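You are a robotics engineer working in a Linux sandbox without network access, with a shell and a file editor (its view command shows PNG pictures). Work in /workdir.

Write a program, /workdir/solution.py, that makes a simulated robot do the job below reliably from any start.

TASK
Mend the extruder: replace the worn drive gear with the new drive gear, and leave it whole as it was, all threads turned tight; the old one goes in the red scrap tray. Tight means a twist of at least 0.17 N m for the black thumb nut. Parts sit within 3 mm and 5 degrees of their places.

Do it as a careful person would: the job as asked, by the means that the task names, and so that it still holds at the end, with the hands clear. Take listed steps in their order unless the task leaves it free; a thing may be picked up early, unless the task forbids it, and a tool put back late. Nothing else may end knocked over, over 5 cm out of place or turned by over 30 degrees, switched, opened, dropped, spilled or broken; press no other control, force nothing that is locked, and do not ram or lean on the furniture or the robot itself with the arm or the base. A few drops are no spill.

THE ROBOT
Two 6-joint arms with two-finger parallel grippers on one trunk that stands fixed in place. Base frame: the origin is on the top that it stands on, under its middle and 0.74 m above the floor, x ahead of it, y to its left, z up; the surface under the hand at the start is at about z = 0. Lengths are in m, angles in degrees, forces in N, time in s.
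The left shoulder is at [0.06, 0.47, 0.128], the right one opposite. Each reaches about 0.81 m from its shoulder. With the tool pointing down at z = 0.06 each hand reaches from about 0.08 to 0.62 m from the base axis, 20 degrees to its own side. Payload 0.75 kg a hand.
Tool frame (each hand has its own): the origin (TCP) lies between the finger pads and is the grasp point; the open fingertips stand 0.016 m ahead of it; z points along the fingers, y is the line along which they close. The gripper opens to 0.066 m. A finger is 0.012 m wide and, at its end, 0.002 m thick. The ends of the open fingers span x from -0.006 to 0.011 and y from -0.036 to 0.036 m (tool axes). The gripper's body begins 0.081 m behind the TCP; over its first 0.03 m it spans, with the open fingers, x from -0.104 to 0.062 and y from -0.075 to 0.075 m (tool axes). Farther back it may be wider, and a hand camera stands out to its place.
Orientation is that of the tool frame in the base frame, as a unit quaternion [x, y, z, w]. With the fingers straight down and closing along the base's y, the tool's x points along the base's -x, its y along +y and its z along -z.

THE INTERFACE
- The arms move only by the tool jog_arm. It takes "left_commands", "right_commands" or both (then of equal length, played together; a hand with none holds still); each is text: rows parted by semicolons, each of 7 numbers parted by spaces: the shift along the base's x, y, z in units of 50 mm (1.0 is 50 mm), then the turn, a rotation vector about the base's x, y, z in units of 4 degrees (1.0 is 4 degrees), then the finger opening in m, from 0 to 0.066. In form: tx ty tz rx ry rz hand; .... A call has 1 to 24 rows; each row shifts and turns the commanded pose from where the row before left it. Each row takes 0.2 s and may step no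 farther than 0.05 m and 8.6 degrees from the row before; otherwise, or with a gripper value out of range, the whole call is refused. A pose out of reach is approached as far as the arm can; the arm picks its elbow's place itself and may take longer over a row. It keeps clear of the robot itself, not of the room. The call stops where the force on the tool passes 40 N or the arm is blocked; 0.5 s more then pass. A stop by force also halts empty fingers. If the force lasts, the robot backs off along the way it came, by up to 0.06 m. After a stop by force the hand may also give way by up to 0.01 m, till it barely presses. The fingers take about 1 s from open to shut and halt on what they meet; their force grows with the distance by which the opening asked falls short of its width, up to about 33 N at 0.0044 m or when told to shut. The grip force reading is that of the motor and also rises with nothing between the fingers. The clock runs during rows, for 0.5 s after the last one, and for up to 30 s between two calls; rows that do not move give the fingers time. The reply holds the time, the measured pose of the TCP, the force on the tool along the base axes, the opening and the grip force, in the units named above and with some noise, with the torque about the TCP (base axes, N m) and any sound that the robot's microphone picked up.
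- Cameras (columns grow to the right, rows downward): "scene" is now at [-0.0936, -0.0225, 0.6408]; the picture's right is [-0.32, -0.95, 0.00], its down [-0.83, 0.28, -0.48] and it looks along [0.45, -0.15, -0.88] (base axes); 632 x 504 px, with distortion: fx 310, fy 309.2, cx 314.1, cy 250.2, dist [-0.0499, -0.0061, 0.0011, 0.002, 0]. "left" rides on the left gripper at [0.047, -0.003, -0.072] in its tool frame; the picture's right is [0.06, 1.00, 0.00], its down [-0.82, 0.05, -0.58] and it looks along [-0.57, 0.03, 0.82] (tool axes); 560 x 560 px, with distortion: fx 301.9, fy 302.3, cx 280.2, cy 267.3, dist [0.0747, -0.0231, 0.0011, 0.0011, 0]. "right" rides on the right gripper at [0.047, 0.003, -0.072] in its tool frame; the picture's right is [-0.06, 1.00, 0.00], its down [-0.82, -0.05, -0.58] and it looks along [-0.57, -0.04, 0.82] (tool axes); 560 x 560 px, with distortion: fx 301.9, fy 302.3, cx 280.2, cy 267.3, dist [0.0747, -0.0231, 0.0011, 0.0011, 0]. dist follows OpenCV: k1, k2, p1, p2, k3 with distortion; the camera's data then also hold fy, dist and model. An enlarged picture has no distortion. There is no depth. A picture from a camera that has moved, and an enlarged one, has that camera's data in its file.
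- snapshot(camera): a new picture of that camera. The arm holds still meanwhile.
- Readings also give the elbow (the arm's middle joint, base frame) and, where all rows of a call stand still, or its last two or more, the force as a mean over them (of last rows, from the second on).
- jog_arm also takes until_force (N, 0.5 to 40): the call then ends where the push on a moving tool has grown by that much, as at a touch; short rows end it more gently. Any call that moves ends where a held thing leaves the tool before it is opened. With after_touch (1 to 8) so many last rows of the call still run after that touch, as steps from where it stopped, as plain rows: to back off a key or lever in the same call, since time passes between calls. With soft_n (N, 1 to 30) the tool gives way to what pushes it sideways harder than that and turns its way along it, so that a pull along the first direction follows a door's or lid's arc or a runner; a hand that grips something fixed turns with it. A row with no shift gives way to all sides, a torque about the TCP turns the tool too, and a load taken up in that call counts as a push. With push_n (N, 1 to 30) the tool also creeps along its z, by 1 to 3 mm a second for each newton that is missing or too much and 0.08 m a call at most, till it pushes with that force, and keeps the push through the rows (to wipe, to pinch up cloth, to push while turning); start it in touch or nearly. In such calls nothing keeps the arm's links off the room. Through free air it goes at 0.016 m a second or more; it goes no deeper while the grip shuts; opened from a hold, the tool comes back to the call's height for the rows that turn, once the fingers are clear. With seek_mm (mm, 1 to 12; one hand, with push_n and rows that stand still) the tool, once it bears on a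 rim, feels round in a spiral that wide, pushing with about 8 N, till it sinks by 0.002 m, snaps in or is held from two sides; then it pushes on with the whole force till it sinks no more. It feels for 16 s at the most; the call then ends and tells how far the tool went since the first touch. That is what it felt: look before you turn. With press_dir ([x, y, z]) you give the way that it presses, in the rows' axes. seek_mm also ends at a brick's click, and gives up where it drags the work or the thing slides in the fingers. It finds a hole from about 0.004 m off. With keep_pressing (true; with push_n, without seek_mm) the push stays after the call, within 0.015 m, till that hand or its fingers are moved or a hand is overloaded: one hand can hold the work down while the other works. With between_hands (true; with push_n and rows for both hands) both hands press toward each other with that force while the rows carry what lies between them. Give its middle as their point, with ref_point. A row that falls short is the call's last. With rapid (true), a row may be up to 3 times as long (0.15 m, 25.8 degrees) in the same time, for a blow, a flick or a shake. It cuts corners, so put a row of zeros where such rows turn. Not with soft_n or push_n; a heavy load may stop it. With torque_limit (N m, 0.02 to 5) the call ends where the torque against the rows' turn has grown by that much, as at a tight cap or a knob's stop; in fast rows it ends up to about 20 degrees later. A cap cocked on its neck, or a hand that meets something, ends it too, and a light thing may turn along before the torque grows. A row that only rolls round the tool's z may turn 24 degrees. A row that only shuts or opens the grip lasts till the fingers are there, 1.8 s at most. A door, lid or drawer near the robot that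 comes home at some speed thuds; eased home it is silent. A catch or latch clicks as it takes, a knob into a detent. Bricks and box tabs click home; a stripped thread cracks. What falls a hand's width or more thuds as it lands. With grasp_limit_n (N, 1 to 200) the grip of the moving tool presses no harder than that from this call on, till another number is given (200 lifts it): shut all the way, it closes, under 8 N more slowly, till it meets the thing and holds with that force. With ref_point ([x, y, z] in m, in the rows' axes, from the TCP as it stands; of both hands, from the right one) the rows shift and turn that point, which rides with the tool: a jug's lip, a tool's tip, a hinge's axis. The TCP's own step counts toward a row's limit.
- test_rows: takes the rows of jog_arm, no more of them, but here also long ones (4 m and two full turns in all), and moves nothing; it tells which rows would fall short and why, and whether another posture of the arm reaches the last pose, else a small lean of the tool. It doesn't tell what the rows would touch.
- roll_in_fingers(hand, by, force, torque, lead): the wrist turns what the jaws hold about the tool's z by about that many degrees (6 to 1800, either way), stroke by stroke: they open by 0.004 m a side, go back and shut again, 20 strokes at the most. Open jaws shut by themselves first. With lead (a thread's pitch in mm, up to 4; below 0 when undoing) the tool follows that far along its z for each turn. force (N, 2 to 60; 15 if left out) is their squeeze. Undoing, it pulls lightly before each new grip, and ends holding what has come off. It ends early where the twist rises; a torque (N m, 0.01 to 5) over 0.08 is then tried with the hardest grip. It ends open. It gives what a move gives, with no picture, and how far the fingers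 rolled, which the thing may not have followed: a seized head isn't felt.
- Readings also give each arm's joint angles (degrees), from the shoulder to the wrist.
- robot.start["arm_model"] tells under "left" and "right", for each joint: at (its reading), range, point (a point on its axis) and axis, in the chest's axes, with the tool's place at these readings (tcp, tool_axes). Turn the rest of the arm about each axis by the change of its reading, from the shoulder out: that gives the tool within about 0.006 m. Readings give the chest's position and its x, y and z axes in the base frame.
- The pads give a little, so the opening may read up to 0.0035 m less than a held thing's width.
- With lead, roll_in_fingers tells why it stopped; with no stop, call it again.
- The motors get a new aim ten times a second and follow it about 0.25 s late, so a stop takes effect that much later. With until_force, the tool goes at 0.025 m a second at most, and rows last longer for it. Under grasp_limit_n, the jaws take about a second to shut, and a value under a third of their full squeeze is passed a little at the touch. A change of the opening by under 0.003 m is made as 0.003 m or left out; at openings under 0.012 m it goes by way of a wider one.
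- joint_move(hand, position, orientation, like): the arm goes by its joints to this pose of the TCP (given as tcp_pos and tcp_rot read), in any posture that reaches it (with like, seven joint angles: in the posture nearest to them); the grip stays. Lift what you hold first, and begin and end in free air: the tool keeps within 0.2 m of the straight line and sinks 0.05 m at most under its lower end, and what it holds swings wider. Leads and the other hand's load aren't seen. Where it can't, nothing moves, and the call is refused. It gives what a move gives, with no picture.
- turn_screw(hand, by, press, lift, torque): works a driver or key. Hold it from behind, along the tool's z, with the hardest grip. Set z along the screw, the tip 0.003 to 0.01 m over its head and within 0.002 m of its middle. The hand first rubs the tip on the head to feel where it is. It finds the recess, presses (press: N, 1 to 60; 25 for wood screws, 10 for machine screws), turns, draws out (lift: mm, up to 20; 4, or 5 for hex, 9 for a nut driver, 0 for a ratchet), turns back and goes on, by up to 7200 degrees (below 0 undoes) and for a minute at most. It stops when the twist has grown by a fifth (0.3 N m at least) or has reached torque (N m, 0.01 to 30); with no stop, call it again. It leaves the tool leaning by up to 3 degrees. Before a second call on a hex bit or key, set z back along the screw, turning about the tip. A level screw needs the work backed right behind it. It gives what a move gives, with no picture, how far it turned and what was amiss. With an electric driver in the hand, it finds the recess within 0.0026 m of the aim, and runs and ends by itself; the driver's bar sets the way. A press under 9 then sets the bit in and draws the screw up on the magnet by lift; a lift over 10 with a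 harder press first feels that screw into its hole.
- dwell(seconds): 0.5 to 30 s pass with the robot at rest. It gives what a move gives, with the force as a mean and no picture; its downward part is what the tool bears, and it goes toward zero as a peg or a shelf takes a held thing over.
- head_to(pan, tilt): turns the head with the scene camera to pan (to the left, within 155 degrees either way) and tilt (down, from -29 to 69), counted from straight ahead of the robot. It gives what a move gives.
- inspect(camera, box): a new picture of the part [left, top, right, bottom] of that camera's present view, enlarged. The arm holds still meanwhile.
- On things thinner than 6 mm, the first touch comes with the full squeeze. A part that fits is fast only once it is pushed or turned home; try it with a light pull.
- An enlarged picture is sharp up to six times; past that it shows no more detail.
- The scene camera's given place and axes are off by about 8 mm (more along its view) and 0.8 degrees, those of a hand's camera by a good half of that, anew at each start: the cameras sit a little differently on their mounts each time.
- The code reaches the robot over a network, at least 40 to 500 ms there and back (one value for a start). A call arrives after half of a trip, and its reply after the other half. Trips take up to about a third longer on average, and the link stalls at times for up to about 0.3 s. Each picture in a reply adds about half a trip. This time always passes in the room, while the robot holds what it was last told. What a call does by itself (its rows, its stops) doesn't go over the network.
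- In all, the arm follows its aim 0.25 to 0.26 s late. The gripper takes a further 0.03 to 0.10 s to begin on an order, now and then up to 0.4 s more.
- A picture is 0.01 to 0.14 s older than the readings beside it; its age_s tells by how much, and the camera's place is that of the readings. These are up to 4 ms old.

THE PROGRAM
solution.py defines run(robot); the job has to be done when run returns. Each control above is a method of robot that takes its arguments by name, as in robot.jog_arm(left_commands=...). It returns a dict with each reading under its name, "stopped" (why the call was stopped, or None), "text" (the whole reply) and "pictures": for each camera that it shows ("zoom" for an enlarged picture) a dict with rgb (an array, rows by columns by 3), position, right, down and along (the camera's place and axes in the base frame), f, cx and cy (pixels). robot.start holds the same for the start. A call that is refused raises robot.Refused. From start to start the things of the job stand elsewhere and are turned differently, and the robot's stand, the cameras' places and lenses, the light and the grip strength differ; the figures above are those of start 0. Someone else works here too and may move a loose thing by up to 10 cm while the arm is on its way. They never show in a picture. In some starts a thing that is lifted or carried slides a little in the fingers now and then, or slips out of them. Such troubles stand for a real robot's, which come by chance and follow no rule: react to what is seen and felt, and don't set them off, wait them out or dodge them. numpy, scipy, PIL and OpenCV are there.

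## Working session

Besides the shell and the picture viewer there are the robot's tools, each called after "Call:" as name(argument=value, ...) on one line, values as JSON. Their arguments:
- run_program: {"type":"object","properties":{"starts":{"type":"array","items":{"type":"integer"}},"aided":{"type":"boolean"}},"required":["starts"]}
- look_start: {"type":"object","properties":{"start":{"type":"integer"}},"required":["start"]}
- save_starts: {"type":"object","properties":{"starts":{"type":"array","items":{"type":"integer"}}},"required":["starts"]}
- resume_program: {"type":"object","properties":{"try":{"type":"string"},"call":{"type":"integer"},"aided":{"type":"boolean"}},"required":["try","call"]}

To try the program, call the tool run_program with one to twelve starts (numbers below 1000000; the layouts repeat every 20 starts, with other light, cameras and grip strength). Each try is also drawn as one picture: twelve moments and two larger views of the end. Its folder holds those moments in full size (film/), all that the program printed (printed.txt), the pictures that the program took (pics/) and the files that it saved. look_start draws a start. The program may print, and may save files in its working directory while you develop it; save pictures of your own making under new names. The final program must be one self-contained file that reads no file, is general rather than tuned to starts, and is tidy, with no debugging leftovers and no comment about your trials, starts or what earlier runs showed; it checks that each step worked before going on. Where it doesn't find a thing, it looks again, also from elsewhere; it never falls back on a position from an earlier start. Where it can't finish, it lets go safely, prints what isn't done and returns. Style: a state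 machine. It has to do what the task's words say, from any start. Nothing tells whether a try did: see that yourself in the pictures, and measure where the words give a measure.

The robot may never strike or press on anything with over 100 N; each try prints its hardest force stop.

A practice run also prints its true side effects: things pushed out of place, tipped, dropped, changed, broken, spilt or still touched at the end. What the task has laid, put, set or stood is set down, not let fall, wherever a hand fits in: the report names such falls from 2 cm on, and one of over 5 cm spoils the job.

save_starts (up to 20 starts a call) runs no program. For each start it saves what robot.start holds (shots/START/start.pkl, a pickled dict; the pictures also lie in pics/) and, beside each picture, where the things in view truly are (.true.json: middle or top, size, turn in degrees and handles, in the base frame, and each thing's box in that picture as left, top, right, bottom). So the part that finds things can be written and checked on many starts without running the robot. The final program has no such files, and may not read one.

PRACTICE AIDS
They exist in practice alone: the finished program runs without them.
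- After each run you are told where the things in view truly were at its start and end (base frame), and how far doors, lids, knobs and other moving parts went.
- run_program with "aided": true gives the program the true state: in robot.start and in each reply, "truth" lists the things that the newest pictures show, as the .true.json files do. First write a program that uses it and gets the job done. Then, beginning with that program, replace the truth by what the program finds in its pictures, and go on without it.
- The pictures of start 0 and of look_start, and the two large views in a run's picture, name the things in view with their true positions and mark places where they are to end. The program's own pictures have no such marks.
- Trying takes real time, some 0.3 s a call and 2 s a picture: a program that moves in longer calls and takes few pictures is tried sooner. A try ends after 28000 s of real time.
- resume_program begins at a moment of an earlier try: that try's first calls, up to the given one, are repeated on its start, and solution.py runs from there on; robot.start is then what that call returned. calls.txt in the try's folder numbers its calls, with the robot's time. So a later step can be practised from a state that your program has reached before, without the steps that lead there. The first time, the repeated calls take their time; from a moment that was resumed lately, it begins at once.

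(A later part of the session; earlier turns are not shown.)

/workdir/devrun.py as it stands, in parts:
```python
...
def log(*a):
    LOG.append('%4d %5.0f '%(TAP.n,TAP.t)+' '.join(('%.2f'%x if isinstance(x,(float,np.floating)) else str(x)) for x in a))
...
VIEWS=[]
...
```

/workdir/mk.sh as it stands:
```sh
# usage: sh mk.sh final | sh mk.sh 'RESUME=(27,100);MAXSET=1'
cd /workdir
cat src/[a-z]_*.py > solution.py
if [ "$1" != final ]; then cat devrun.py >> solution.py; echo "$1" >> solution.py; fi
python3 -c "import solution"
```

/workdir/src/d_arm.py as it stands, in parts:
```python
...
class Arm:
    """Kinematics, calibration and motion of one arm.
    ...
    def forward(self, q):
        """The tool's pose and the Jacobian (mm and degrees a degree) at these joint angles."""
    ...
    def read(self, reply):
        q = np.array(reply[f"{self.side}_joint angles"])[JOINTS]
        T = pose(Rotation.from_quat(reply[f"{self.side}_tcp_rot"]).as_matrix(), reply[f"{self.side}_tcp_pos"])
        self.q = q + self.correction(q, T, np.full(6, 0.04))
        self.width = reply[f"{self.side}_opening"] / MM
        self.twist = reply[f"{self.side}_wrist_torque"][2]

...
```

```bash
cd /workdir; cat src/e_job.py
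```

```text
# ------------------------------------------------------------------ the job

TRAVEL = 145         # height of the tool between places
POLE = np.array([[0, 0, z] for z in np.arange(0, 0.6, 0.02)])
POLE_ROOM = 32       # from the pole's axis to the gripper
TIGHT = 0.37         # twist reading (N m) to turn the nut to; it includes the wrist's friction
THREAD_PITCH = 1.0
MAX_SETBACKS = 14


def grasp(part, lean, along=0):
    """The tool's pose in the part's frame, leaning about the line along which the fingers close."""
    height = part.tips + 4 * np.cos(np.radians(lean)) + 4 * abs(np.sin(np.radians(lean)))
    return at(along, 0, height) @ turned(y=180 - lean) @ at(-PAD, 0, 4 - TIPS)


def room(T, points):
    """The distance (mm) from the gripper's body at T to the nearest of these points."""
    local = apply(inv(T), points) / MM
    return norm(np.maximum(np.maximum(GRIPPER_LOW - local, local - GRIPPER_HIGH), 0), axis=1).min()


def in_reach(position):
    return -0.1 < position[0] < 0.52 and abs(position[1]) < 0.42


class Job:
    """The state machine. Each state is a method; what is known of the things decides the next one."""

    def __init__(self, robot):
        self.robot = robot
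        self.left, self.right = self.arms = Arm(robot, "left"), Arm(robot, "right")
        self.random = np.random.default_rng(0)
        self.scene_shift = np.zeros(3)
        self.extruder = self.scrap_tray = self.parts_tray = self.scene = None
        self.stack = [WORN_GEAR, COVER, NUT]     # what is on the extruder, from below
        self.places = {}                         # poses of the other parts
        self.holder = self.held = self.in_hand = None
        self.nut_height = 0
        self.surveyed = self.scrapped = self.tight = self.checked = False

    # ---- the machine

    def next_state(self):
        if not self.surveyed:
            return self.survey
        if not self.scrapped:
            if NUT in self.stack:
                return self.unscrew_nut
            return self.lift_cover if COVER in self.stack else self.scrap_gear
        if len(self.stack) < 3:
            return (self.fit_gear, self.fit_cover, self.fit_nut)[len(self.stack)]
        if not self.tight:
            return self.tighten_nut
        return None if self.checked else self.check

    def run(self):
        setbacks = 0
        while (state := self.next_state()) and setbacks < MAX_SETBACKS:
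            try:
                self.enter(state)
            except (Setback, self.robot.Refused) as setback:
                print(f"{state.__name__}: {setback}")
                setbacks += 1
                self.surveyed = False
        print("the extruder is mended" if state is None else f"not done, from this step on: {state.__name__}")

    def enter(self, state):
        print(state.__name__)
        state()

    # ---- states

    def survey(self):
        """Draw the arms back and find the things with the scene camera."""
        for arm in self.arms:
            self.rest(arm)
        self.scene = self.scene_view()
        self.find_extruder()
        self.scrap_tray, self.parts_tray = self.find_tray(self.scene, red, 0.018), self.find_tray(self.scene, blue, 0.008)
        if NEW_GEAR not in self.stack:
            self.places[NEW_GEAR] = upright(self.parts_tray * [1, 1, 0] + [0, 0, 0.006], 0)
        self.surveyed = True

    def unscrew_nut(self):
        arm = self.nearer_arm(NUT)
        self.approach_nut(arm)
        for _ in range(24):
            headings = self.stroke(arm)
            self.grip_nut(arm, headings[0], NUT.tips, 2.5)
            self.turn_nut(arm, headings, 0)
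            if self.nut_height > 4 and self.nut_lifts(arm):
                break
            arm.set_fingers(36)
        else:
            raise Setback("the nut does not come off")
        self.hold(arm, NUT, self.nut_in_hand)
        self.draw_off(NUT)
        self.park()

    def lift_cover(self):
        self.take_off(self.nearer_arm(COVER), COVER)
        self.park()

    def scrap_gear(self):
        arm = self.right
        self.take_off(arm, WORN_GEAR)
        self.travel(arm, self.viewpoint(arm, self.scrap_tray, 150))
        self.scrap_tray = self.find_tray(arm.look(), red, 0.018)
        self.put_down(self.scrap_tray * [1, 1, 0] + [0, 0, 0.004])
        self.scrapped = True

    def fit_gear(self):
        self.fit(self.left, NEW_GEAR)

    def fit_cover(self):
        self.fit(self.nearer_arm(COVER), COVER)

    def fit_nut(self):
        self.fit(self.nearer_arm(NUT), NUT)

    def tighten_nut(self):
        arm = self.nearer_arm(NUT)
        self.approach_nut(arm)
        for _ in range(24):
            headings = self.stroke(arm)[::-1]
            self.grip_nut(arm, headings[0], NUT.tips + 1, 2.5)
            resisted = self.turn_nut(arm, headings, 1, torque_limit=0.15)
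            arm.set_fingers(36)
            if resisted and self.nut_height < 2 and self.twist_home(arm, headings[len(headings) // 4:]):
                self.tight = True
                return
        raise Setback("the nut does not get tight")

    def check(self):
        arm = self.nearer_arm(NUT)
        view = self.overlook(arm)
        for part in (COVER, NUT):
            height = self.height_on_post(view, part)
            if height is None or height > 1.5:
                raise Setback(f"the {part.name} is not seated")
        for arm in self.arms:
            self.rest(arm)
        self.checked = True

    # ---- finding things

    def scene_view(self, box=None):
        reply = self.robot.inspect(camera="scene", box=box) if box else self.robot.snapshot(camera="scene")
        view = View(reply["pictures"]["zoom" if box else "scene"])
        view.pose[:3, 3] += self.scene_shift
        return view

    def assembly(self, without=()):
        return joined((BODY, at()), *[(part.shape, raised(part.seat, self.nut_height if part is NUT else 0))
                                      for part in self.stack if part not in without])

    def find_extruder(self):
        patches = [centre for centre, sides in self.scene.patches(red, 0.075) if in_reach(centre) and 20 < sides[0] < 105]
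        for centre in sorted(patches, key=lambda centre: centre[0]):
            x, y = np.clip(self.scene.project(centre), [75, 60], self.scene.size - [75, 60]).astype(int).tolist()
            search = Search(self.scene_view([x - 75, y - 60, x + 75, y + 60]), self.assembly(),
                            upright(centre * [1, 1, 0], 0), MIDDLE[:3, 3], (30, 30, 10, 1, 1, 300))
            yaws = range(0, 360, 5) if self.extruder is None else heading(self.extruder) + np.arange(-80, 81, 5)
            T, score = search.scan([search.swung(search.guess, z=yaw) for yaw in yaws], 45, 10)
            if score > 0.48:
                foot = self.scene.at_height(self.scene.project(T[:3, 3]), 0)
                self.extruder = upright(foot, heading(T))
                return
        raise Setback("the extruder is not in sight")

    def find_tray(self, view, colour, z):
        trays = [(abs(sides - 112).sum(), *centre) for centre, sides in view.patches(colour, z)
                 if in_reach(centre) and 85 < sides[1] and sides[0] < 145
                 and norm(centre[:2] - self.extruder[:2, 3]) > 0.08]
        if not trays:
            raise Setback(f"the {colour.__name__} tray is not in sight")
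        return np.array(min(trays)[1:])

    def see_extruder(self, arm, doubt=3, without=(), point=None):
        """Look at the extruder from where the hand is, and note its pose."""
        view = arm.look(apply(self.extruder, MIDDLE[:3, 3]) if point is None else point, 150)
        blockers = [(part.shape, self.extruder @ raised(part.seat, self.nut_height)) for part in without]
        if self.holder is arm:
            blockers.append((self.held.shape, arm.pose @ self.in_hand))
        swing = 1 + doubt / 6
        search = Search(view, self.assembly(without), self.extruder, MIDDLE[:3, 3],
                        (doubt, doubt, doubt, swing, swing, 1 + swing), blockers)
        T, score = search.locate(12 + 2 * doubt)
        if score < 0.5:
            raise Setback("the extruder is not where it was")
        self.extruder = T
        return view

    def overlook(self, arm):
        """Bring an empty hand over the extruder and look at it. The first time, calibrate the arm on it."""
        self.rest(self.left if arm is self.right else self.right)
        if not arm.calibrated:
            self.calibrate(arm)
        self.travel(arm, self.viewpoint(arm, apply(self.extruder, [0, 0, 0.09]), 55))
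        return self.see_extruder(arm, 8, [NUT] if NUT in self.stack else [])

    def calibrate(self, arm):
        first = not any(other.calibrated for other in self.arms)
        before, sightings = self.extruder, []
        arm.opening = 0.04
        for distance, roll, lean in ((90, 0, 0), (60, 120, 20), (55, 0, 25), (60, -120, 5)):
            self.travel(arm, self.viewpoint(arm, apply(self.extruder, [0, 0, 0.09]), distance, roll, lean))
            if not sightings:
                tip = arm.sight_fingers()
                arm.calibrate(tip, [], before, 1)
            view = self.see_extruder(arm, 8 if sightings else 20)
            sightings.append((arm.q, inv(view.pose) @ self.extruder))
            self.extruder, misfit = arm.calibrate(tip, sightings, before, 10 if first else 5)
        if misfit > 2.5:
            raise Setback("the views of the extruder do not agree")
        if first:
            shift = (self.extruder - before)[:3, 3]
            self.scene_shift, self.scrap_tray, self.parts_tray = shift, self.scrap_tray + shift, self.parts_tray + shift
            self.scene.pose[:3, 3] += shift
            self.places = {part: pose(position=shift) @ T for part, T in self.places.items()}
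        arm.calibrated = True

    def find_part(self, view, part, guess, doubt, reach=0):
        """The part's pose and the score of the fit, trying each phase of its teeth."""
        search = Search(view, part.shape, guess, np.array([0, 0, part.height * MM]), doubt)
        starts = [search.swung(guess, z=part.tooth * k / 4) for k in ((-2, -1, 0, 1) if part.tooth else (0,))]
        best = max((search.fit(T, (7, 5, 3.5, 2.5, 2, 1.5, 1.5)) for T in starts), key=lambda found: found[1])
        if reach and best[1] < 0.7:
            if not part.tooth:
                starts = [search.swung(guess, z=k * doubt[5] / 2) for k in range(-4, 5)]
            best = max(best, search.scan(starts, reach, 8), key=lambda found: found[1])
        return best

    def height_on_post(self, view, part, near=0, spread=2):
        """How high (mm) the part sits over its seat, or None if it is not on its post."""
        seat = self.extruder @ part.seat
        fits = [self.find_part(view, part, raised(seat, z), (0.3, 0.3, 3, 0.5, 0.5, 8 if part.tooth else 0.5))
                for z in np.arange(max(near - spread, 0), near + spread + 0.1, 2)]
        T, score = max(fits, key=lambda found: found[1])
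        miss = (inv(seat) @ T)[:3, 3] / MM
        return miss[2] if score > 0.42 and norm(miss[:2]) < 2 else None

    # ---- moving about

    def nearer_arm(self, part):
        return min(self.arms, key=lambda arm: norm((self.extruder @ part.seat)[:3, 3] - arm.base))

    def cost(self, arm, T):
        """How badly T suits the arm, as a place to work at and to lift from."""
        crowding = max(POLE_ROOM + 8 - room(T, POLE), 0) / 4
        return arm.strain(T) + arm.strain(self.aloft(T)) / 3 + crowding ** 2

    @staticmethod
    def aloft(T):
        return raised(T, max(TRAVEL - T[2, 3] / MM, 0))

    def viewpoint(self, arm, point, distance, roll=0, lean=0):
        """A pose that points the tool at a point from so far (mm), leaning outwards as much as it needs."""
        x, y, _ = point - arm.base
        outward = upright(point, np.degrees(np.arctan2(y, x)))
        options = [(outward @ turned(y=180 - more) @ turned(z=roll) @ at(z=-distance), more - lean)
                   for more in range(lean, 61, 5)]
        return min(options, key=lambda option: self.cost(arm, option[0]) + option[1] / 8)[0]

    def travel(self, arm, T):
        """Up, across and down to T, turning the hand well away from the pole."""
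        up, over = self.aloft(arm.pose), self.aloft(T)
        across = [over]
        way = arm.route([up, over])
        tightest = min(room(arm.forward(q + arm.calibration[:6])[0], POLE) for q in way)
        if tightest < min(POLE_ROOM, room(up, POLE) - 3, room(over, POLE) - 3):
            spot = np.array([0.2, np.copysign(0.15, arm.base[1]), max(up[2, 3], over[2, 3])])
            across = [pose(up[:3, :3], spot), pose(over[:3, :3], spot), over]
        if up[2, 3] - arm.pose[2, 3] > 4 * MM:
            arm.go(up, step=15)
        arm.go(*across, T, step=30)

    def rest(self, arm):
        T = pose(turn([0, 180, 0]), [0.28, np.copysign(0.34, arm.base[1]), 0.2])
        if norm(gap(arm.pose, T)[:3]) > 50:
            self.travel(arm, T)

    # ---- handling parts

    def plan_at_seat(self, arm, part):
        """The grasp that suits the part at its seat best, and the part's pose there."""
        yaws = {NUT: range(0, 360, 15), COVER: (0,)}.get(part, [yaw + half for yaw in range(-30, 31, 10) for half in (0, 180)])
        leans = (part.lean,) if part is NUT else (*range(-50, 51, 10), part.lean)
        grasps = [(at(10) @ turned(z=half) if part is COVER else at()) @ grasp(part, lean)
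                  for lean in leans for half in ((0, 180) if part is COVER else (0,))]
        options = [(G, self.extruder @ part.seat @ turned(z=yaw), yaw) for G in grasps for yaw in yaws]

        def cost(option):
            G, seat, yaw = option
            lean = np.degrees(np.arcsin(-G[2, 0]))
            askew = 0 if part is NUT else np.sin(np.radians(yaw)) ** 2 * 4
            return self.cost(arm, seat @ G) + abs(lean - part.lean) / 6 + askew

        best = min(options, key=cost)
        if not np.isfinite(cost(best)):
            raise Setback(f"the {arm.side} arm does not reach the seat of the {part.name}")
        return best[:2]

    def plan_yaw(self, arm, T, G):
        """T, turned about the vertical so that the grasp G suits the arm best."""
        options = [pose(turn([0, 0, yaw]) @ T[:3, :3], T[:3, 3]) for yaw in range(0, 360, 15)]
        return min(options, key=lambda P: self.cost(arm, P @ G) + abs(arm.roll(P @ G) - arm.roll()) / 200)

    def hold(self, arm, part, in_hand):
        self.holder, self.held, self.in_hand = arm, part, in_hand
        self.places.pop(part, None)

    def shut_on(self, arm, part, T):
        arm.set_fingers(0)
        if abs(arm.width - part.width) > 3:
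            arm.set_fingers(part.width + 18)
            raise Setback(f"the fingers missed the {part.name}")
        in_hand = inv(arm.pose) @ T
        in_hand[1, 3] = 0
        self.hold(arm, part, in_hand)

    def let_go(self):
        arm, part = self.holder, self.held
        arm.set_fingers(part.width + 14)
        self.holder = self.held = None
        arm.go(raised(arm.pose, 25), step=8)

    def see_held(self, view=None):
        """Measure how the part lies in the fingers."""
        arm, part = self.holder, self.held
        if arm.width < part.width - 6:
            self.holder = self.held = None
            raise Setback(f"the {part.name} slipped out of the fingers")
        T = arm.pose @ self.in_hand
        view = view or arm.look(T[:3, 3], 100 if part.tooth else 170)
        T, score = self.find_part(view, part, T, (1.5, 1.5, 1.5, 2, 2, 8 if part.tooth else 1), 10)
        if score > 0.42:
            self.in_hand = inv(arm.pose) @ T
        return score

    def take_off(self, arm, part):
        self.overlook(arm)
        G, seat = self.plan_at_seat(arm, part)
        on_extruder = inv(self.extruder) @ seat
        arm.opening = (part.width + 18) * MM
        self.travel(arm, raised(seat @ G, 45))
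        self.see_extruder(arm)
        seat = self.extruder @ on_extruder
        arm.go(raised(seat @ G, 15), seat @ G, step=8)
        arm.settle(seat @ G)
        self.shut_on(arm, part, seat)
        self.draw_off(part)

    def draw_off(self, part):
        """Lift the held part straight up until it is clear of the posts."""
        arm, seat = self.holder, self.extruder @ part.seat
        start = arm.pose
        for _ in range(12):
            left = part.entry + 8 - gap(seat, arm.pose @ self.in_hand)[2]
            if left < 3:
                self.stack.remove(part)
                self.see_held()
                return
            if arm.push(raised(start, gap(start, arm.pose)[2] + min(left + 2, 9)), step=5):
                break
        raise Setback(f"the {part.name} does not lift off")

    def free_spot(self, arm):
        """A bare place on the table that the arm reaches at ease."""
        taken = [(self.extruder[:3, 3], 0.17), (self.scrap_tray, 0.125), (self.parts_tray, 0.125), (np.zeros(3), 0.19)]
        taken += [(T[:3, 3], 0.09) for T in self.places.values()]
        around = np.array([[x, y, 0] for x in np.linspace(-0.05, 0.05, 9) for y in np.linspace(-0.05, 0.05, 9)])

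        def cost(spot):
            pixels = np.clip(self.scene.project(spot + around), 0, self.scene.size - 1).astype(int)
            colours = self.scene.balanced[pixels[:, 1], pixels[:, 0]]
            odd = (colours.max(axis=1) > 1.3 * colours.min(axis=1)) | (abs(np.log(colours[:, 1] / np.median(colours[:, 1]))) > 0.4)
            crowding = sum(max(radius - norm((spot - centre)[:2]), 0) for centre, radius in taken)
            reach = norm((spot - arm.base)[:2])
            return 20 * odd.mean() + 100 * crowding + 30 * max(0.31 - reach, reach - 0.47, 0) + norm(spot - self.extruder[:3, 3])

        return min((np.array([x, y, 0]) for x in np.arange(0, 0.4, 0.02) for y in np.arange(-0.36, 0.37, 0.02)), key=cost)

    def park(self):
        self.put_down(self.free_spot(self.holder))

    def put_down(self, spot):
        """Stand the held part on the spot."""
        arm, part = self.holder, self.held
        T = self.plan_yaw(arm, pose(position=spot), inv(self.in_hand))
        self.travel(arm, raised(T @ inv(self.in_hand), 18))
        self.see_held()
        G = self.levelled(T) @ inv(self.in_hand)
        arm.go(raised(G, 5), step=8)
        for _ in range(8):
            height = gap(G, arm.pose)[2]
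            stopped = arm.push(raised(G, height - 2.5))
            if stopped or (height < 4 and height - gap(G, arm.pose)[2] < 1):
                break
        self.places[part] = arm.pose @ self.in_hand
        self.let_go()

    def levelled(self, T):
        """T, turned about its z to the heading that a round part has in the hand."""
        return T @ turned(z=heading(inv(T) @ self.holder.pose @ self.in_hand)) if self.held.tooth else T

    def pick_up(self, arm, part, G):
        T = self.places[part]
        yaw = heading(self.plan_yaw(arm, T, G) if part.tooth else T)
        arm.opening = (part.width + 18) * MM
        self.travel(arm, raised(upright(T[:3, 3], yaw) @ G, 45))
        for doubt, reach in (((12, 12, 2, 1, 1, 8), 35), ((2, 2, 1.5, 0.7, 0.7, 8), 0)):
            T, score = self.find_part(arm.look(T[:3, 3], 140 if reach or not part.tooth else 100), part, T, doubt, reach)
            if score < 0.45:
                raise Setback(f"the {part.name} is not where it was")
            goal = T @ turned(z=yaw - heading(T) if part.tooth else 0) @ G
            if reach:
                arm.go(raised(goal, 22), goal, step=8)
            arm.settle(goal, 0.9)
        self.shut_on(arm, part, T)
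        arm.go(raised(arm.pose, 20), step=8)
        self.see_held()

    def fit(self, arm, part):
        """Pick the part up and put it on its post."""
        self.overlook(arm)
        G, seat = self.plan_at_seat(arm, part)
        self.pick_up(arm, part, G)
        self.travel(arm, raised(seat @ G, part.entry + 25))
        self.see_extruder(arm)
        self.engage(arm, part)
        self.lower(arm, part)
        self.let_go()
        self.nut_height = 7
        self.stack.append(part)
        height = self.height_on_post(self.overlook(arm), part, *((7, 2) if part is NUT else (0, 4)))
        if height is None or height > (9 if part is NUT else 1.5):
            raise Setback(f"the {part.name} is not seated")

    def over_seat(self, height, shift=(0, 0), swivel=0):
        """The tool's pose that holds the part so high over its seat, shifted (mm) or turned about the stud."""
        stud = self.extruder @ NUT.seat
        seat = stud @ turned(z=swivel) @ inv(stud) @ self.levelled(self.extruder @ self.held.seat)
        return at(*shift, height) @ seat @ inv(self.in_hand)

    def off_seat(self):
        return gap(self.over_seat(0) @ self.in_hand, self.holder.pose @ self.in_hand)

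    def engage(self, arm, part):
        """Feel for the post with light touches round the place where the camera puts it."""
        outward = unit((self.extruder[:3, 3] - arm.base)[:2])
        for touch in range(36):
            if touch % 4 == 0:
                arm.go(self.over_seat(part.entry + 5), step=8)
                view = self.see_extruder(arm, point=(arm.pose @ self.in_hand)[:3, 3])
                self.see_held(view if part.tooth else None)
            spread = min(0.12 * touch, 1.0)
            shift = self.random.normal(size=2) * spread
            arm.settle(self.over_seat(part.entry + 2.5, shift), 0.35, 2, 5)
            stalls = 0
            while stalls < 3:
                height = min(self.off_seat()[2], part.entry + 1)
                if height < part.entry - 4.2:
                    return
                rubs = [0] if stalls == 0 else np.array([1, -1, 0]) * (0.5 * stalls + 0.5 * spread)
                if arm.push(*[self.over_seat(height - 4, shift + rub * outward) for rub in rubs], step=1.5):
                    break
                stalls += height - self.off_seat()[2] < 0.8
            arm.go(raised(arm.pose, part.entry + 4 - self.off_seat()[2]), step=8)
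        raise Setback(f"the {part.name} does not go on its post")

    def lower(self, arm, part):
        """Slide the engaged part down, wiggling it where it catches."""
        floor = 7 if part is NUT else 0
        shift, stalls = np.clip(self.off_seat()[:2], -1, 1) / 2, 0
        for _ in range(40):
            height = self.off_seat()[2]
            if height < floor + 2 and (stalls or height < floor):
                return
            wiggle = self.random.normal(size=(2, 3)) * min(0.4 * stalls, 1.5)
            goal = max(height - 5, floor - 2.5)
            arm.push(*[self.over_seat(goal, shift + w[:2] / 2, 0 if part.tooth else w[2]) for w in wiggle], step=2.5)
            stalls = stalls + 1 if height - self.off_seat()[2] < 0.8 else 0
            if stalls > 3 and part.tooth:
                return
        raise Setback(f"the {part.name} does not go down")

    # ---- turning the nut

    def at_nut(self, yaw, tips=NUT.tips, offset=2.5, lift=0):
        nut = raised(self.extruder @ NUT.seat, self.nut_height + lift)
        return nut @ turned(z=yaw - heading(nut)) @ at(z=tips + TIPS) @ turned(y=180) @ at(-offset)

    def stroke(self, arm):
        """The longest run of headings, anticlockwise, that the wrist and the pole allow."""
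        yaws = np.arange(-150, 151, 7.5) - arm.roll(self.at_nut(0))
        rooms = np.array([room(self.at_nut(yaw), POLE) for yaw in yaws])
        clear = rooms >= min(POLE_ROOM, np.percentile(rooms, 65))
        runs = np.split(np.arange(len(yaws)), np.flatnonzero(np.diff(clear)) + 1)
        return yaws[max((run for run in runs if clear[run[0]]), key=len)]

    def approach_nut(self, arm):
        height = self.height_on_post(self.overlook(arm), NUT, 4, 4)
        if height is None:
            raise Setback("the nut is not on its stud")
        self.nut_height = height
        arm.opening = 0.036
        self.travel(arm, self.at_nut(self.stroke(arm).mean(), lift=25))

    def grip_nut(self, arm, yaw, tips, offset):
        """Swing the open fingers round to the heading, centre them on the nut and shut them."""
        ahead = arm.roll() - arm.roll(self.at_nut(yaw))
        swing = np.linspace(yaw + ahead, yaw, int(abs(ahead) / 7.5) + 2)[1:]
        arm.go(*[self.at_nut(passed, tips, offset, lift=6) for passed in swing], step=8)
        view = self.see_extruder(arm, 3, [NUT])
        height = self.height_on_post(view, NUT, self.nut_height, 0)
        self.nut_height = self.nut_height if height is None else max(height, 0)
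        arm.settle(self.at_nut(yaw, tips, offset))
        arm.set_fingers(0)
        if abs(arm.width - NUT.width) > 3:
            arm.set_fingers(36)
            raise Setback("the fingers missed the nut")
        self.nut_in_hand = inv(arm.pose) @ raised(self.extruder @ NUT.seat, self.nut_height)
        self.nut_in_hand[1, 3] = 0

    def turn_nut(self, arm, headings, press, **options):
        """Turn the gripped nut through the headings, following its thread. Returns what stopped it."""
        start, roll = arm.pose @ self.nut_in_hand, arm.roll()
        rises = np.maximum((headings - headings[0]) / 360 * THREAD_PITCH, -self.nut_height) - press
        stops = [start @ at(z=rise) @ turned(z=yaw - headings[0]) @ inv(self.nut_in_hand) for yaw, rise in zip(headings, rises)]
        stopped = arm.push(*stops[1:], step=8, **options)
        self.nut_height = max(self.nut_height + (arm.roll() - roll) / 360 * THREAD_PITCH, 0)
        return stopped

    def nut_lifts(self, arm):
        """Pull lightly: does the nut come along?"""
        start = arm.pose
        for pull, enough in ((4, 1.5), (8, 5)):
            if arm.push(raised(start, pull)) or gap(start, arm.pose)[2] < enough or arm.width < NUT.width - 3:
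                return False
        return True

    def twist_home(self, arm, headings):
        """Turn the seated nut on in small steps until the twist shows that it is tight."""
        self.grip_nut(arm, headings[0], NUT.tips + 2.5, PAD)
        start, twists, tight = arm.pose @ self.nut_in_hand, [0], False
        for angle in np.arange(4, min(headings[0] - headings[-1], 110), 4):
            if arm.push(start @ turned(z=-angle) @ inv(self.nut_in_hand)):
                break
            twists.append(arm.twist)
            steady = np.convolve(twists, [0.5, 0.5], "valid")
            tight = steady.max() > 0.28
            if steady[-1] > TIGHT or (tight and steady.argmax() < len(steady) - 3):
                break
        print(f"twist on the nut: {max(twists):.2f} N m")
        arm.set_fingers(36)
        return tight


def run(robot):
    Job(robot).run()
```

```bash
cd /workdir; cat devrun.py; cat mont.py; ls runs
```

```text
# ---- development harness
import pickle,glob,time,sys,traceback
np.set_printoptions(precision=2, suppress=True, linewidth=170)
RESUME=None;STOP=None;MAXSET=None
PARTS={p.name:p for p in(NUT,COVER,WORN_GEAR,NEW_GEAR)}
TRUE={'thumb nut':'black thumb nut','cover':'extruder cover','worn gear':'worn drive gear','new gear':'new drive gear'}
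class Tap:
    def __init__(s,robot): s.robot=robot;s.start=robot.start;s.Refused=robot.Refused;s.n=0;s.truth={};s.last={};s.pics=0;s.t=0
    def __getattr__(s,name):
        def call(**kw):
            s.n+=1;r=getattr(s.robot,name)(**kw);s.last=r;s.t=r.get('t',s.t);s.pics+=bool(r.get('pictures'))
            for t in r.get('truth',[]): s.truth[t['name']]=t
            if r.get('stopped'): log('STOP',r['stopped'])
            ex=[l for l in r['text'].split('\n') if not l.startswith(('left','right','chest','head pan','t:','stopped')) and 'times; it has' not in l and l.strip()]
            if ex: log('SAID',ex)
            return r
        return call
LOG=[];TAP=None
def log(*a):
    LOG.append('%4d %5.0f '%(TAP.n,TAP.t)+' '.join(('%.2f'%x if isinstance(x,(float,np.floating)) else str(x)) for x in a))
def tru(name):
    t=TAP.truth.get(TRUE.get(name,name));return t and (t.get('centre'),t['yaw'],t.get('tilt'))
import types
sys.modules['devsol']=_m=types.ModuleType('devsol')
for _c in(Arm,View,Shape): _c.__module__='devsol';setattr(_m,_c.__name__,_c)
class P(pickle.Pickler):
    def persistent_id(s,o):
        if isinstance(o,Part): return o.name
        if isinstance(o,Tap): return 'tap'
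class U(pickle.Unpickler):
    def persistent_load(s,k): return TAP if k=='tap' else PARTS[k]
    def find_class(s,m,n): return globals()[n] if n in('Arm','View','Shape') else super().find_class(m,n)
def wrap(cls,name,after):
    f=getattr(cls,name,None)
    if f is None: return
    def g(self,*a,**k):
        r=f(self,*a,**k);after(self,r,*a,**k);return r
    g.__name__=name;setattr(cls,name,g)
def rel(T): return np.r_[T[:3,3]*1e3,heading(T),tilt(T)]
VIEWS=[]
def keep(view,shape,T,tag,score,blockers=()):
    VIEWS.append(dict(n=TAP.n,pic=TAP.pics,tag=tag,score=score,T=T,pose=view.pose.copy(),f=view.f,c=view.centre,blockers=[b[1] for b in view.blockers]))
    im=view.rgb[...,::-1].copy()
    try:
        for p in view.project(apply(T,visible(view,shape,T,blockers)[0])): cv2.circle(im,(int(p[0]*8),int(p[1]*8)),6,(0,255,0),-1,cv2.LINE_AA,3)
    except Exception: pass
    cv2.putText(im,'%d %s %.2f'%(TAP.n,tag,score),(4,22),0,.7,(0,255,255),2)
    cv2.imwrite('v%04d_%s.jpg'%(TAP.n,tag.replace(' ','')),im,[1,80])
wrap(Search,'locate',lambda s,r,*a,**k:(log(' locate',r[1],gap(s.guess@MIDDLE,r[0]@MIDDLE)),keep(s.view,s.shape,r[0],'body',r[1],s.blockers)))
wrap(Job,'find_part',lambda s,r,v,p,g,d,reach=0:(log(' part',p.name,r[1],gap(g,r[0]),tru(p.name) or ''),keep(v,p.shape,r[0],p.name,r[1]) if d[0]>.5 else 0))
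wrap(Arm,'calibrate',lambda s,r,*a:log(' cal',s.side,r[1],rel(r[0]),s.calibration))
wrap(Job,'height_on_post',lambda s,r,v,p,*a,**k:log(' height',p.name,r))
wrap(Job,'see_held',lambda s,r,*a,**k:log(' held',r,s.in_hand[:3,3]*1e3,s.in_hand[:3,2],'w',s.holder.width))
wrap(Job,'shut_on',lambda s,r,a,p,T:log(' shut',p.name,a.width,s.in_hand[:3,3]*1e3,a.q))
wrap(Job,'grip_nut',lambda s,r,a,*x:log(' grip',a.width,s.nut_height,s.nut_in_hand[:3,3]*1e3,rel(s.extruder),tru('extruder') or ''))
wrap(Job,'find_extruder',lambda s,r:log(' scene',rel(s.extruder),tru('extruder') or ''))
wrap(Job,'free_spot',lambda s,r,*a:log(' spot',r))
wrap(Job,'engage',lambda s,r,a,p:log(' ENGAGED',p.name,s.off_seat()))
wrap(Job,'lower',lambda s,r,a,p:log(' lowered',p.name,s.off_seat()))
JOB=None
def after_push(a,r,*x,**k):
    j=JOB;log('   push',gap(a.pose,x[-1])[:3],'F',np.array(TAP.last[a.side+'_wrist_force']),'tw',a.twist,'w',a.width,*(('off',j.off_seat()) if j.holder is a and j.scrapped else ()))
wrap(Arm,'push',after_push)
wrap(Arm,'settle',lambda a,r,T,*x,**k:log('   settle',gap(a.pose,T)[:3]))
class Stop(Exception): pass
class Dev(Job):
    def enter(self,state):
        with open('snap_%04d.pkl'%TAP.n,'wb') as f: P(f).dump({k:v for k,v in vars(self).items()})
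        log('==',state.__name__);print(TAP.n,end=' ')
        if state.__name__==STOP: raise Stop
        try: Job.enter(self,state)
        except Setback as e:
            log('SETBACK',e);raise
def run(robot):
    global TAP,JOB,MAX_SETBACKS
    TAP=Tap(robot);t0=time.process_time()
    if MAXSET: MAX_SETBACKS=MAXSET
    if RESUME:
        JOB=Dev.__new__(Dev);TAP.n=RESUME[1]
        vars(JOB).update(U(open(glob.glob('/workdir/runs/%03d_*/snap_%04d.pkl'%RESUME)[0],'rb')).load())
    else: JOB=Dev(TAP)
    try: JOB.run()
    except Stop: pass
    except Exception: log(traceback.format_exc());raise
    finally:
        open('log.txt','w').write('\n'.join(LOG)+'\n');pickle.dump(VIEWS,open('views.pkl','wb'));print('calls',TAP.n,'pics',TAP.pics,'cpu %.0f'%(time.process_time()-t0))
import sys, cv2, numpy as np
def mont(files, out, cols=3, size=520, rot=()):
    ims=[]
    for i,f in enumerate(files):
        im=cv2.imread(f) if isinstance(f,str) else f
        if i in rot: im=im[::-1,::-1].copy()
        s=size/max(im.shape[:2])
        im=cv2.resize(im,None,fx=s,fy=s,interpolation=cv2.INTER_AREA if s<1 else cv2.INTER_CUBIC)
        c=np.zeros((size,size,3),np.uint8); c[:im.shape[0],:im.shape[1]]=im[:size,:size]
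        if isinstance(f,str): cv2.putText(c,'/'.join(f.split('/')[-3::2])[:-4],(3,14),0,0.45,(0,255,255),1)
        ims.append(c)
    while len(ims)%cols: ims.append(np.zeros((size,size,3),np.uint8))
    cv2.imwrite(out,np.vstack([np.hstack(ims[i:i+cols]) for i in range(0,len(ims),cols)]))
if __name__=='__main__':
    mont(sys.argv[4:],sys.argv[1],int(sys.argv[2]),int(sys.argv[3]))
002_start0
003_start0
004_start1
005_start2
006_start2
007_start2
008_start2
009_start2
010_start2
011_start2
012_start2
013_start1
014_start1
015_start1
016_start1
017_start1
018_start1
019_start1
020_start1
021_start1
022_start1
023_start1
024_start1
025_start1
026_start9
027_start1
028_start1
```

```bash
cd /workdir; python3 - <<'E'
import re
p='src/e_job.py';s=open(p).read()
s=s.replace("        self.nut_height = height\n        arm.opening = 0.036","        self.nut_height = max(height, 0)\n        arm.opening = 0.036")
s=s.replace("self.holder = self.held = self.in_hand = None\n","self.holder = self.held = self.in_hand = self.nut_in_hand = None\n")
open(p,'w').write(s)
E
sh mk.sh 'MAXSET=1'; cat runs/028_start1/log.txt | tail -30
```

```text
  16    40  part thumb nut 0.55 [ 0.12  0.   -6.51  0.11 -0.08 -7.7 ] ([0.236, -0.024, 0.096], -96.0, 0)
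  16    40  height thumb nut -0.51
  20    49  locate 0.70 [ 0.57 -0.58  0.3  -0.    0.03  0.03]
  20    49 Traceback (most recent call last):
  File "solution.py", line 1340, in run
    try: JOB.run()
         ~~~~~~~^^
  File "solution.py", line 755, in run
    self.enter(state)
    ~~~~~~~~~~^^^^^^^
  File "solution.py", line 1329, in enter
    try: Job.enter(self,state)
         ~~~~~~~~~^^^^^^^^^^^^
  File "solution.py", line 764, in enter
    state()
    ~~~~~^^
  File "solution.py", line 784, in unscrew_nut
    self.grip_nut(arm, headings[0], NUT.tips, 2.5)
    ~~~~~~~~~~~~~^^^^^^^^^^^^^^^^^^^^^^^^^^^^^^^^^
  File "solution.py", line 1295, in g
    r=f(self,*a,**k);after(self,r,*a,**k);return r
  File "solution.py", line 1211, in grip_nut
    height = self.height_on_post(view, NUT, self.nut_height, 0)
  File "solution.py", line 1295, in g
    r=f(self,*a,**k);after(self,r,*a,**k);return r
  File "solution.py", line 934, in height_on_post
    T, score = max(fits, key=lambda found: found[1])
               ~~~^^^^^^^^^^^^^^^^^^^^^^^^^^^^^^^^^^
ValueError: max() iterable argument is empty
```

Call:
run_program(starts=[1], aided=true)

```text
start 1: the program ran to its end; ended at 345 s after 154 calls; force stops 0; side effects: ex cover is still touched; picture: runs/029_start1/film.png
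truly, at the start (base frame, m): extruder middle [0.238, 0.0, 0.051], turned -96.0 degrees; new drive gear middle [0.234, 0.17, 0.016], turned -86.0 degrees; extruder cover middle [0.238, 0.0, 0.084], turned -96.0 degrees; black thumb nut middle [0.236, -0.024, 0.096], turned -96.0 degrees; scrap top [0.24, -0.185, 0.004], turned -105.0 degrees; extruder leaflet middle [0.476, -0.073, 0.133], turned -90.0 degrees; red scrap tray middle [0.24, -0.185, 0.013], turned -105.0 degrees; blue parts tray middle [0.234, 0.17, 0.006], turned -86.0 degrees; teal refill coil middle [0.45, 0.42, 0.018], turned -172.0 degrees
truly, at the end (base frame, m): extruder middle [0.235, -0.012, 0.051], turned -96.0 degrees; new drive gear middle [0.234, 0.17, 0.016], turned -86.0 degrees; extruder cover middle [0.235, -0.012, 0.111], turned -96.0 degrees; black thumb nut middle [0.097, -0.156, 0.007], turned 126.0 degrees; worn drive gear middle [0.235, -0.012, 0.068], turned -96.0 degrees; scrap top [0.24, -0.185, 0.004], turned -105.0 degrees; red scrap tray middle [0.24, -0.185, 0.013], turned -105.0 degrees; blue parts tray middle [0.234, 0.17, 0.006], turned -86.0 degrees; extruder leaflet middle [0.476, -0.073, 0.133], turned -90.0 degrees; teal refill coil middle [0.45, 0.42, 0.018], turned -172.0 degrees
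0 survey
4 unscrew_nut
127 lift_cover
lift_cover: the cover does not lift off
not done, from this step on: survey
calls 154 pics 20 cpu 9
```

```bash
cd /workdir; cat runs/029_start1/log.txt | cut -c1-200
```

```text
   0     0 == survey
   3     6 SAID ['taken']
   4     6  scene [224.39  -1.66   0.   -95.71   0.  ] ([0.238, 0.0, 0.051], -96.0, 0)
   4     6 == unscrew_nut
   6    14  cal right 0.20 [224.39  -1.66   0.   -95.71   0.  ] [ 0.    0.    0.    0.    0.    0.    1.12 -0.5  -2.28  0.02 -0.    0.01]
   7    14  locate 0.70 [ 10.31 -11.9   -2.38  -0.93   4.5   -3.51]
   7    14  cal right 0.54 [233.04  -0.02   0.   -95.91   0.  ] [ 3.   -0.07 -0.11 -3.82 -2.03 -0.44  1.24 -0.29 -2.21  0.16 -0.07 -0.01]
   9    20  locate 0.74 [ 0.6   0.33 -1.   -0.68  0.02 -0.17]
   9    20  cal right 0.56 [234.1    0.45   0.   -95.7    0.  ] [ 2.91 -0.37  0.35 -3.83 -2.64 -0.76  0.61 -0.33 -2.55  0.16  0.31 -0.01]
  12    26  locate 0.68 [ 0.43  0.78 -0.84  0.45  0.28  0.14]
  12    26  cal right 0.72 [235.76  -1.01   0.   -95.15   0.  ] [ 2.65 -0.62  0.7  -3.76 -2.8  -1.51  0.36 -0.1  -2.76  0.23  0.49 -0.07]
  15    33  locate 0.75 [-0.09  0.38  0.81  0.13  0.51  0.01]
  15    33  cal right 0.78 [236.08  -0.27   0.   -95.18   0.  ] [ 2.71 -0.51  0.59 -3.93 -2.85 -1.37  0.11 -0.21 -2.86  0.15  0.59 -0.06]
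  17    38  locate 0.77 [-0.06  0.44 -0.01 -0.09 -0.12 -0.  ]
  17    38  part thumb nut 0.62 [ 0.14  0.18 -0.58 -0.01 -0.03  7.32] ([0.236, -0.024, 0.096], -96.0, 0)
  17    38  part thumb nut 0.62 [ 0.14  0.16 -2.49 -0.02 -0.02  7.24] ([0.236, -0.024, 0.096], -96.0, 0)
  17    38  part thumb nut 0.61 [ 0.07  0.01 -4.01 -0.05  0.   -6.34] ([0.236, -0.024, 0.096], -96.0, 0)
  17    38  part thumb nut 0.55 [ 0.15  0.02 -4.71  0.1  -0.11 -7.67] ([0.236, -0.024, 0.096], -96.0, 0)
  17    38  part thumb nut 0.53 [ 0.12  0.02 -6.48  0.1  -0.09 -8.03] ([0.236, -0.024, 0.096], -96.0, 0)
  17    38  height thumb nut -0.58
  21    47  locate 0.73 [ 0.31 -0.27  0.42 -0.02  0.16 -0.08]
  21    47  part thumb nut 0.64 [-0.02 -0.22 -0.2   0.01 -0.02 -7.46] ([0.236, -0.024, 0.096], -96.0, 0)
  21    47  height thumb nut -0.20
  29    58    settle [ 0.69 -0.03 -1.51]
  30    59  grip 23.80 0 [ 2.02  0.   21.77] [236.27  -0.25   0.41 -95.26   0.11] ([0.238, 0.0, 0.051], -96.0, 0)
  32    70    push [ 0.62  1.15 -0.51] F [ 4.6 12.1  2.8] tw -0.05 w 23.80
  36    81  locate 0.71 [-0.63 -1.42  0.28  0.02  0.01 -0.27]
  36    81  part thumb nut 0.62 [-0.03 -0.24 -0.27  0.04  0.01  8.29] ([0.235, -0.025, 0.096], -155.0, 0)
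  36    81  height thumb nut 0.56
  43    91    settle [-0.17  0.35 -1.08]
  44    92  grip 23.00 0.56 [ 3.1   0.   21.43] [235.63  -1.64   0.68 -95.53   0.09] ([0.238, -0.002, 0.051], -96.0, 0)
  46   102    push [ 0.52  2.3  -0.31] F [-0.1 -1.6 -7.2] tw -0.09 w 23.00
  50   114  locate 0.71 [-0.55 -2.92 -0.07 -0.02  0.02 -0.27]
  50   114  part thumb nut 0.65 [-0.06 -0.28 -0.03  0.08  0.02 -5.48] ([0.234, -0.028, 0.097], 146.0, 0)
  50   114  height thumb nut 1.36
  51   117    settle [-0.31 -0.14 -1.1 ]
  52   118  grip 23.40 1.36 [ 2.    0.   21.77] [235.06  -4.59   0.61 -95.8    0.12] ([0.237, -0.004, 0.051], -97.0, 0)
  54   128    push [ 0.79  2.38 -0.46] F [ 1.3  0.8 -5.1] tw -0.06 w 23.00
  58   140  locate 0.73 [-0.68 -2.81 -0.28 -0.09  0.01 -0.05]
  58   140  part thumb nut 0.62 [-0.06 -0.26  0.03  0.06  0.03  1.39] ([0.233, -0.031, 0.098], 78.0, 0)
  58   140  height thumb nut 2.22
  59   142    settle [ 0.08 -0.51 -0.69]
  60   144  grip 23.80 2.22 [ 2.07  0.   21.18] [234.36  -7.52   0.32 -95.85   0.2 ] ([0.236, -0.007, 0.051], -97.0, 0)
  62   154    push [ 0.37  2.83 -0.61] F [-2.1 -4.4 -4.8] tw -0.08 w 23.80
  66   166  locate 0.71 [-0.64 -3.04 -0.02  0.02  0.03  0.68]
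  66   166  part thumb nut 0.62 [-0.05 -0.32 -0.1   0.05  0.   -1.56] ([0.233, -0.034, 0.099], 15.0, 0)
  66   166  height thumb nut 2.95
  74   177    settle [-0.92  0.06 -2.13]
  75   178  grip 23.80 2.95 [ 1.78  0.   22.52] [233.67 -10.53   0.3  -95.17   0.2 ] ([0.236, -0.01, 0.051], -96.0, 0)
  77   188    push [-0.29 -0.2  -0.26] F [ -8.3 -16.6 -13.6] tw -0.13 w 23.80
  81   200  locate 0.73 [ 0.07  0.05  0.29 -0.11  0.14 -0.4 ]
  81   200  part thumb nut 0.59 [ 0.06 -0.29 -0.1   0.01 -0.05 -0.02] ([0.233, -0.034, 0.1], -44.0, 0)
  81   200  height thumb nut 3.69
  85   206    settle [-0.16 -0.33 -0.95]
  86   207  grip 23.00 3.69 [ 2.04  0.   21.35] [233.55 -10.63   0.59 -95.58   0.37] ([0.236, -0.01, 0.051], -96.0, 0)
  88   218    push [ 0.33  1.81 -0.33] F [-1.7 -1.4 -2.8] tw -0.10 w 23.00
  89   219    push [-0.17 -0.26  3.81] F [ -8.7 -18.  -10.8] tw -0.07 w 23.00
  93   231  locate 0.71 [-0.77 -1.91 -0.18 -0.02 -0.06  0.35]
  93   231  part thumb nut 0.56 [ 0.05 -0.29  0.16 -0.02 -0.02 -2.59] ([0.232, -0.036, 0.101], -106.0, 0)
  93   231  height thumb nut 4.68
 100   241    settle [-0.45  0.23 -0.92]
 101   242  grip 23.80 4.68 [ 2.66  0.   21.3 ] [232.87 -12.57   0.4  -95.23   0.35] ([0.235, -0.012, 0.051], -96.0, 0)
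 103   252    push [-0.16 -0.05 -0.27] F [ -5.5 -12.  -10.9] tw -0.04 w 23.00
 104   253    push [-0.02 -0.23  3.91] F [-10.1 -18.4 -17. ] tw -0.05 w 23.00
 108   266  locate 0.72 [-0.05 -0.02  0.13 -0.06  0.05 -0.27]
 108   266  part thumb nut 0.56 [  0.07  -0.2    0.1   -0.09  -0.08 -10.24] ([0.232, -0.036, 0.101], -174.0, 0)
 108   266  height thumb nut 5.61
 111   270    settle [-0.42 -0.03 -1.12]
 112   271  grip 23.80 5.61 [ 2.01  0.   21.44] [232.74 -12.67   0.54 -95.5    0.42] ([0.235, -0.012, 0.051], -96.0, 0)
 114   282    push [-1.33  0.14 -2.34] F [ 2.7  7.  -1.3] tw -0.09 w 23.80
 115   283    push [-0.92 -1.12 -6.65] F [ -6.6 -14.   -4.8] tw -0.03 w 23.80
 116   285    push [-0.21  0.33 -4.69] F [ -4.3 -13.2  -3.6] tw -0.01 w 23.80
 117   285  part thumb nut 0.63 [-0.47 -0.43 -0.55  0.99 -0.28  2.74] ([0.233, -0.037, 0.117], 123.0, 3)
 117   285  held 0.63 [ 1.4   0.04 22.01] [-0.01  0.01 -1.  ] w 23.80
 117   285  spot [ 0.1  -0.16  0.  ]
 120   291  part thumb nut 0.48 [-0.12 -0.1  -0.11 -0.23  0.48  0.01] ([0.098, -0.159, 0.031], 126.0, 3)
 120   291  held 0.48 [ 1.24  0.03 22.12] [ 0.    0.02 -1.  ] w 23.80
 122   294    push [-0.05  1.05 -0.69] F [2.6 8.5 0.7] tw -0.03 w 23.80
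 123   296    push [ 0.65  1.67 -0.76] F [-0.1 -1.9  4.8] tw -0.05 w 23.80
 124   298    push [ 0.25  1.01 -0.91] F [2.7 9.  0. ] tw -0.02 w 23.80
 125   299    push [ 0.92  0.79 -2.31] F [-2.5 -9.   4.4] tw -0.06 w 23.80
 127   302 == lift_cover
 130   310  locate 0.78 [-0.47  0.1  -0.39  0.24 -0.3   0.26]
 132   313  locate 0.73 [ 0.05  0.12 -0.49  0.48 -0.1  -0.03]
 141   326    settle [-0.02 -0.02  1.63]
 142   327  shut cover 28.80 [-6.45  0.   16.5 ] [ 66.31  27.61  76.45   4.19  78.03 -14.6 ]
 143   329    push [0.09 0.32 5.62] F [-1.   0.6 -9.9] tw -0.04 w 28.80
 144   330    push [0.24 0.35 6.4 ] F [  0.    0.3 -10.5] tw -0.03 w 28.80
 145   332    push [ 0.31 -0.04  4.26] F [-1.8 -3.8 -7.3] tw -0.01 w 28.80
 146   333    push [ 0.01 -0.66  4.31] F [-0.6 -3.3 -7.9] tw 0.01 w 28.80
 147   335    push [ 0.33 -0.25  6.6 ] F [ 0.  -2.3 -7.2] tw -0.01 w 28.80
 148   336    push [ 0.1  -0.2   6.35] F [-0.7 -3.1 -9.2] tw 0.00 w 28.80
 149   338    push [ 0.01 -0.08  6.9 ] F [ 0.8 -0.9 -9.5] tw 0.01 w 28.80
 150   339    push [ 0.19 -0.19  8.32] F [ 1.4  0.  -8.3] tw -0.01 w 28.80
 151   341    push [-0.02 -1.1   5.93] F [-2.1 -1.8 -9.6] tw 0.01 w 28.80
 152   342    push [ 0.   -0.69  6.32] F [ 1.7  5.5 -5.2] tw -0.05 w 28.80
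 153   344    push [-0.08 -0.66  5.98] F [ 0.4  3.  -5.7] tw -0.03 w 28.80
 154   345    push [-0.17 -0.77  5.49] F [ 1.4  3.8 -4.8] tw -0.06 w 28.80
 154   345 SETBACK the cover does not lift off
```

View /workdir/runs/029_start1/film.png

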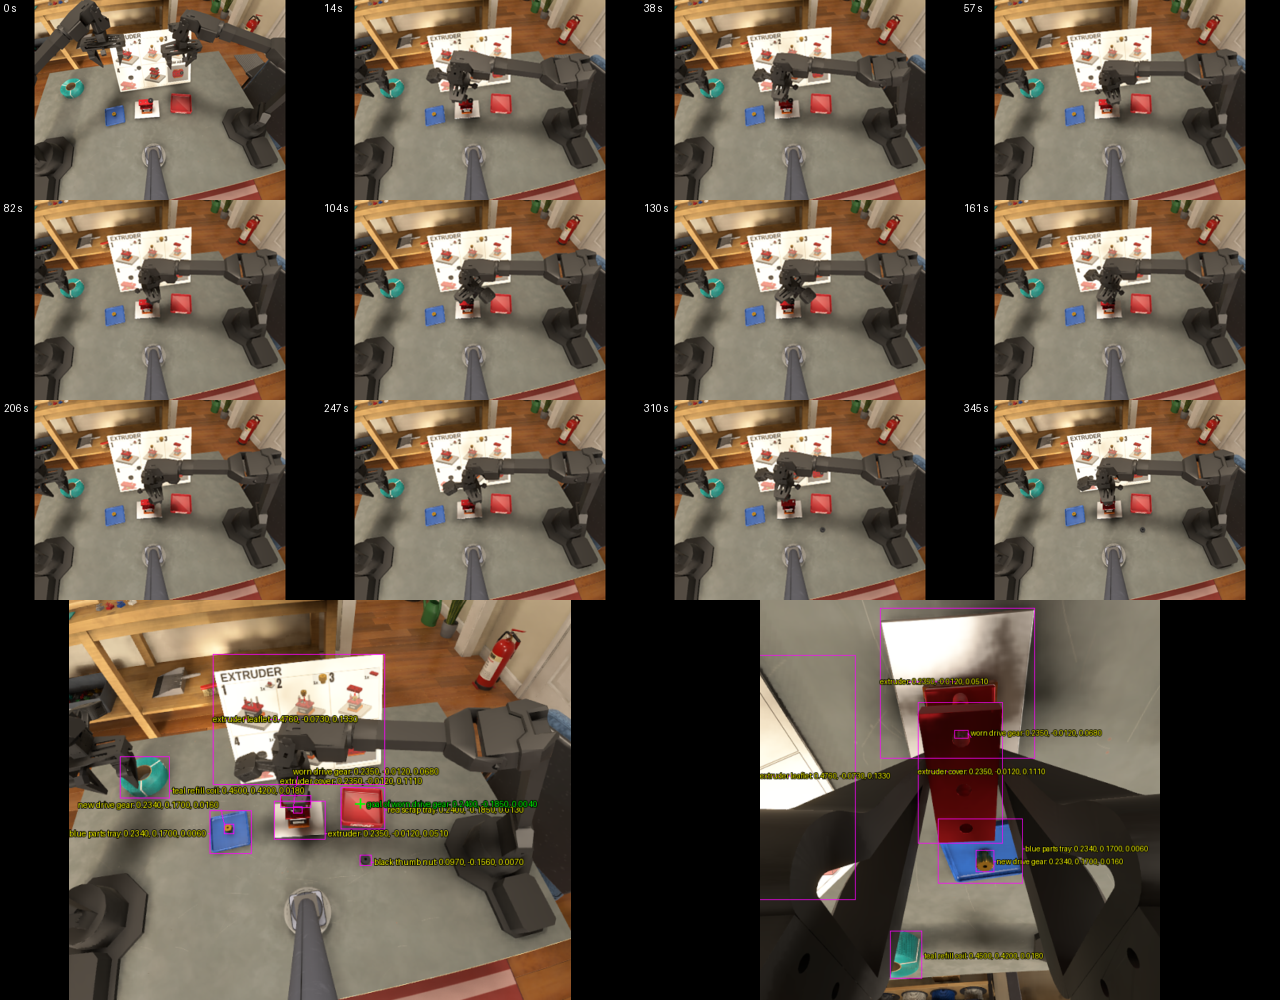

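```bash
cd /workdir; python3 - <<'E'
p='devrun.py';s=open(p).read()
s=s.replace("class Stop(Exception): pass","""MOVES=[];VERBOSE=0
_follow=Arm.follow
def follow(a,way,free,**k):
    q0,aim0,lag0=a.q,a.aim,a.lag.copy();r=_follow(a,way,free,**k)
    MOVES.append(dict(n=TAP.n,side=a.side,q0=q0,aim0=aim0,way=way,q=a.q,aim=a.aim,lag=lag0,free=free,stopped=r,w=a.width,J=a.forward(a.q)[1]))
    if VERBOSE: log('     mv',int(free),'want',(way[-1]-q0)[:5],'got',(a.q-q0)[:5],'lead',(a.aim-a.q)[:5],'lag',a.lag[[1,2,7,8]])
    return r
Arm.follow=follow
class Stop(Exception): pass""")
s=s.replace("pickle.dump(VIEWS,open('views.pkl','wb'));","pickle.dump(VIEWS,open('views.pkl','wb'));pickle.dump(MOVES,open('moves.pkl','wb'));")
open(p,'w').write(s)
E
sh mk.sh 'MAXSET=1;VERBOSE=1'
```

```text
(no output)
```

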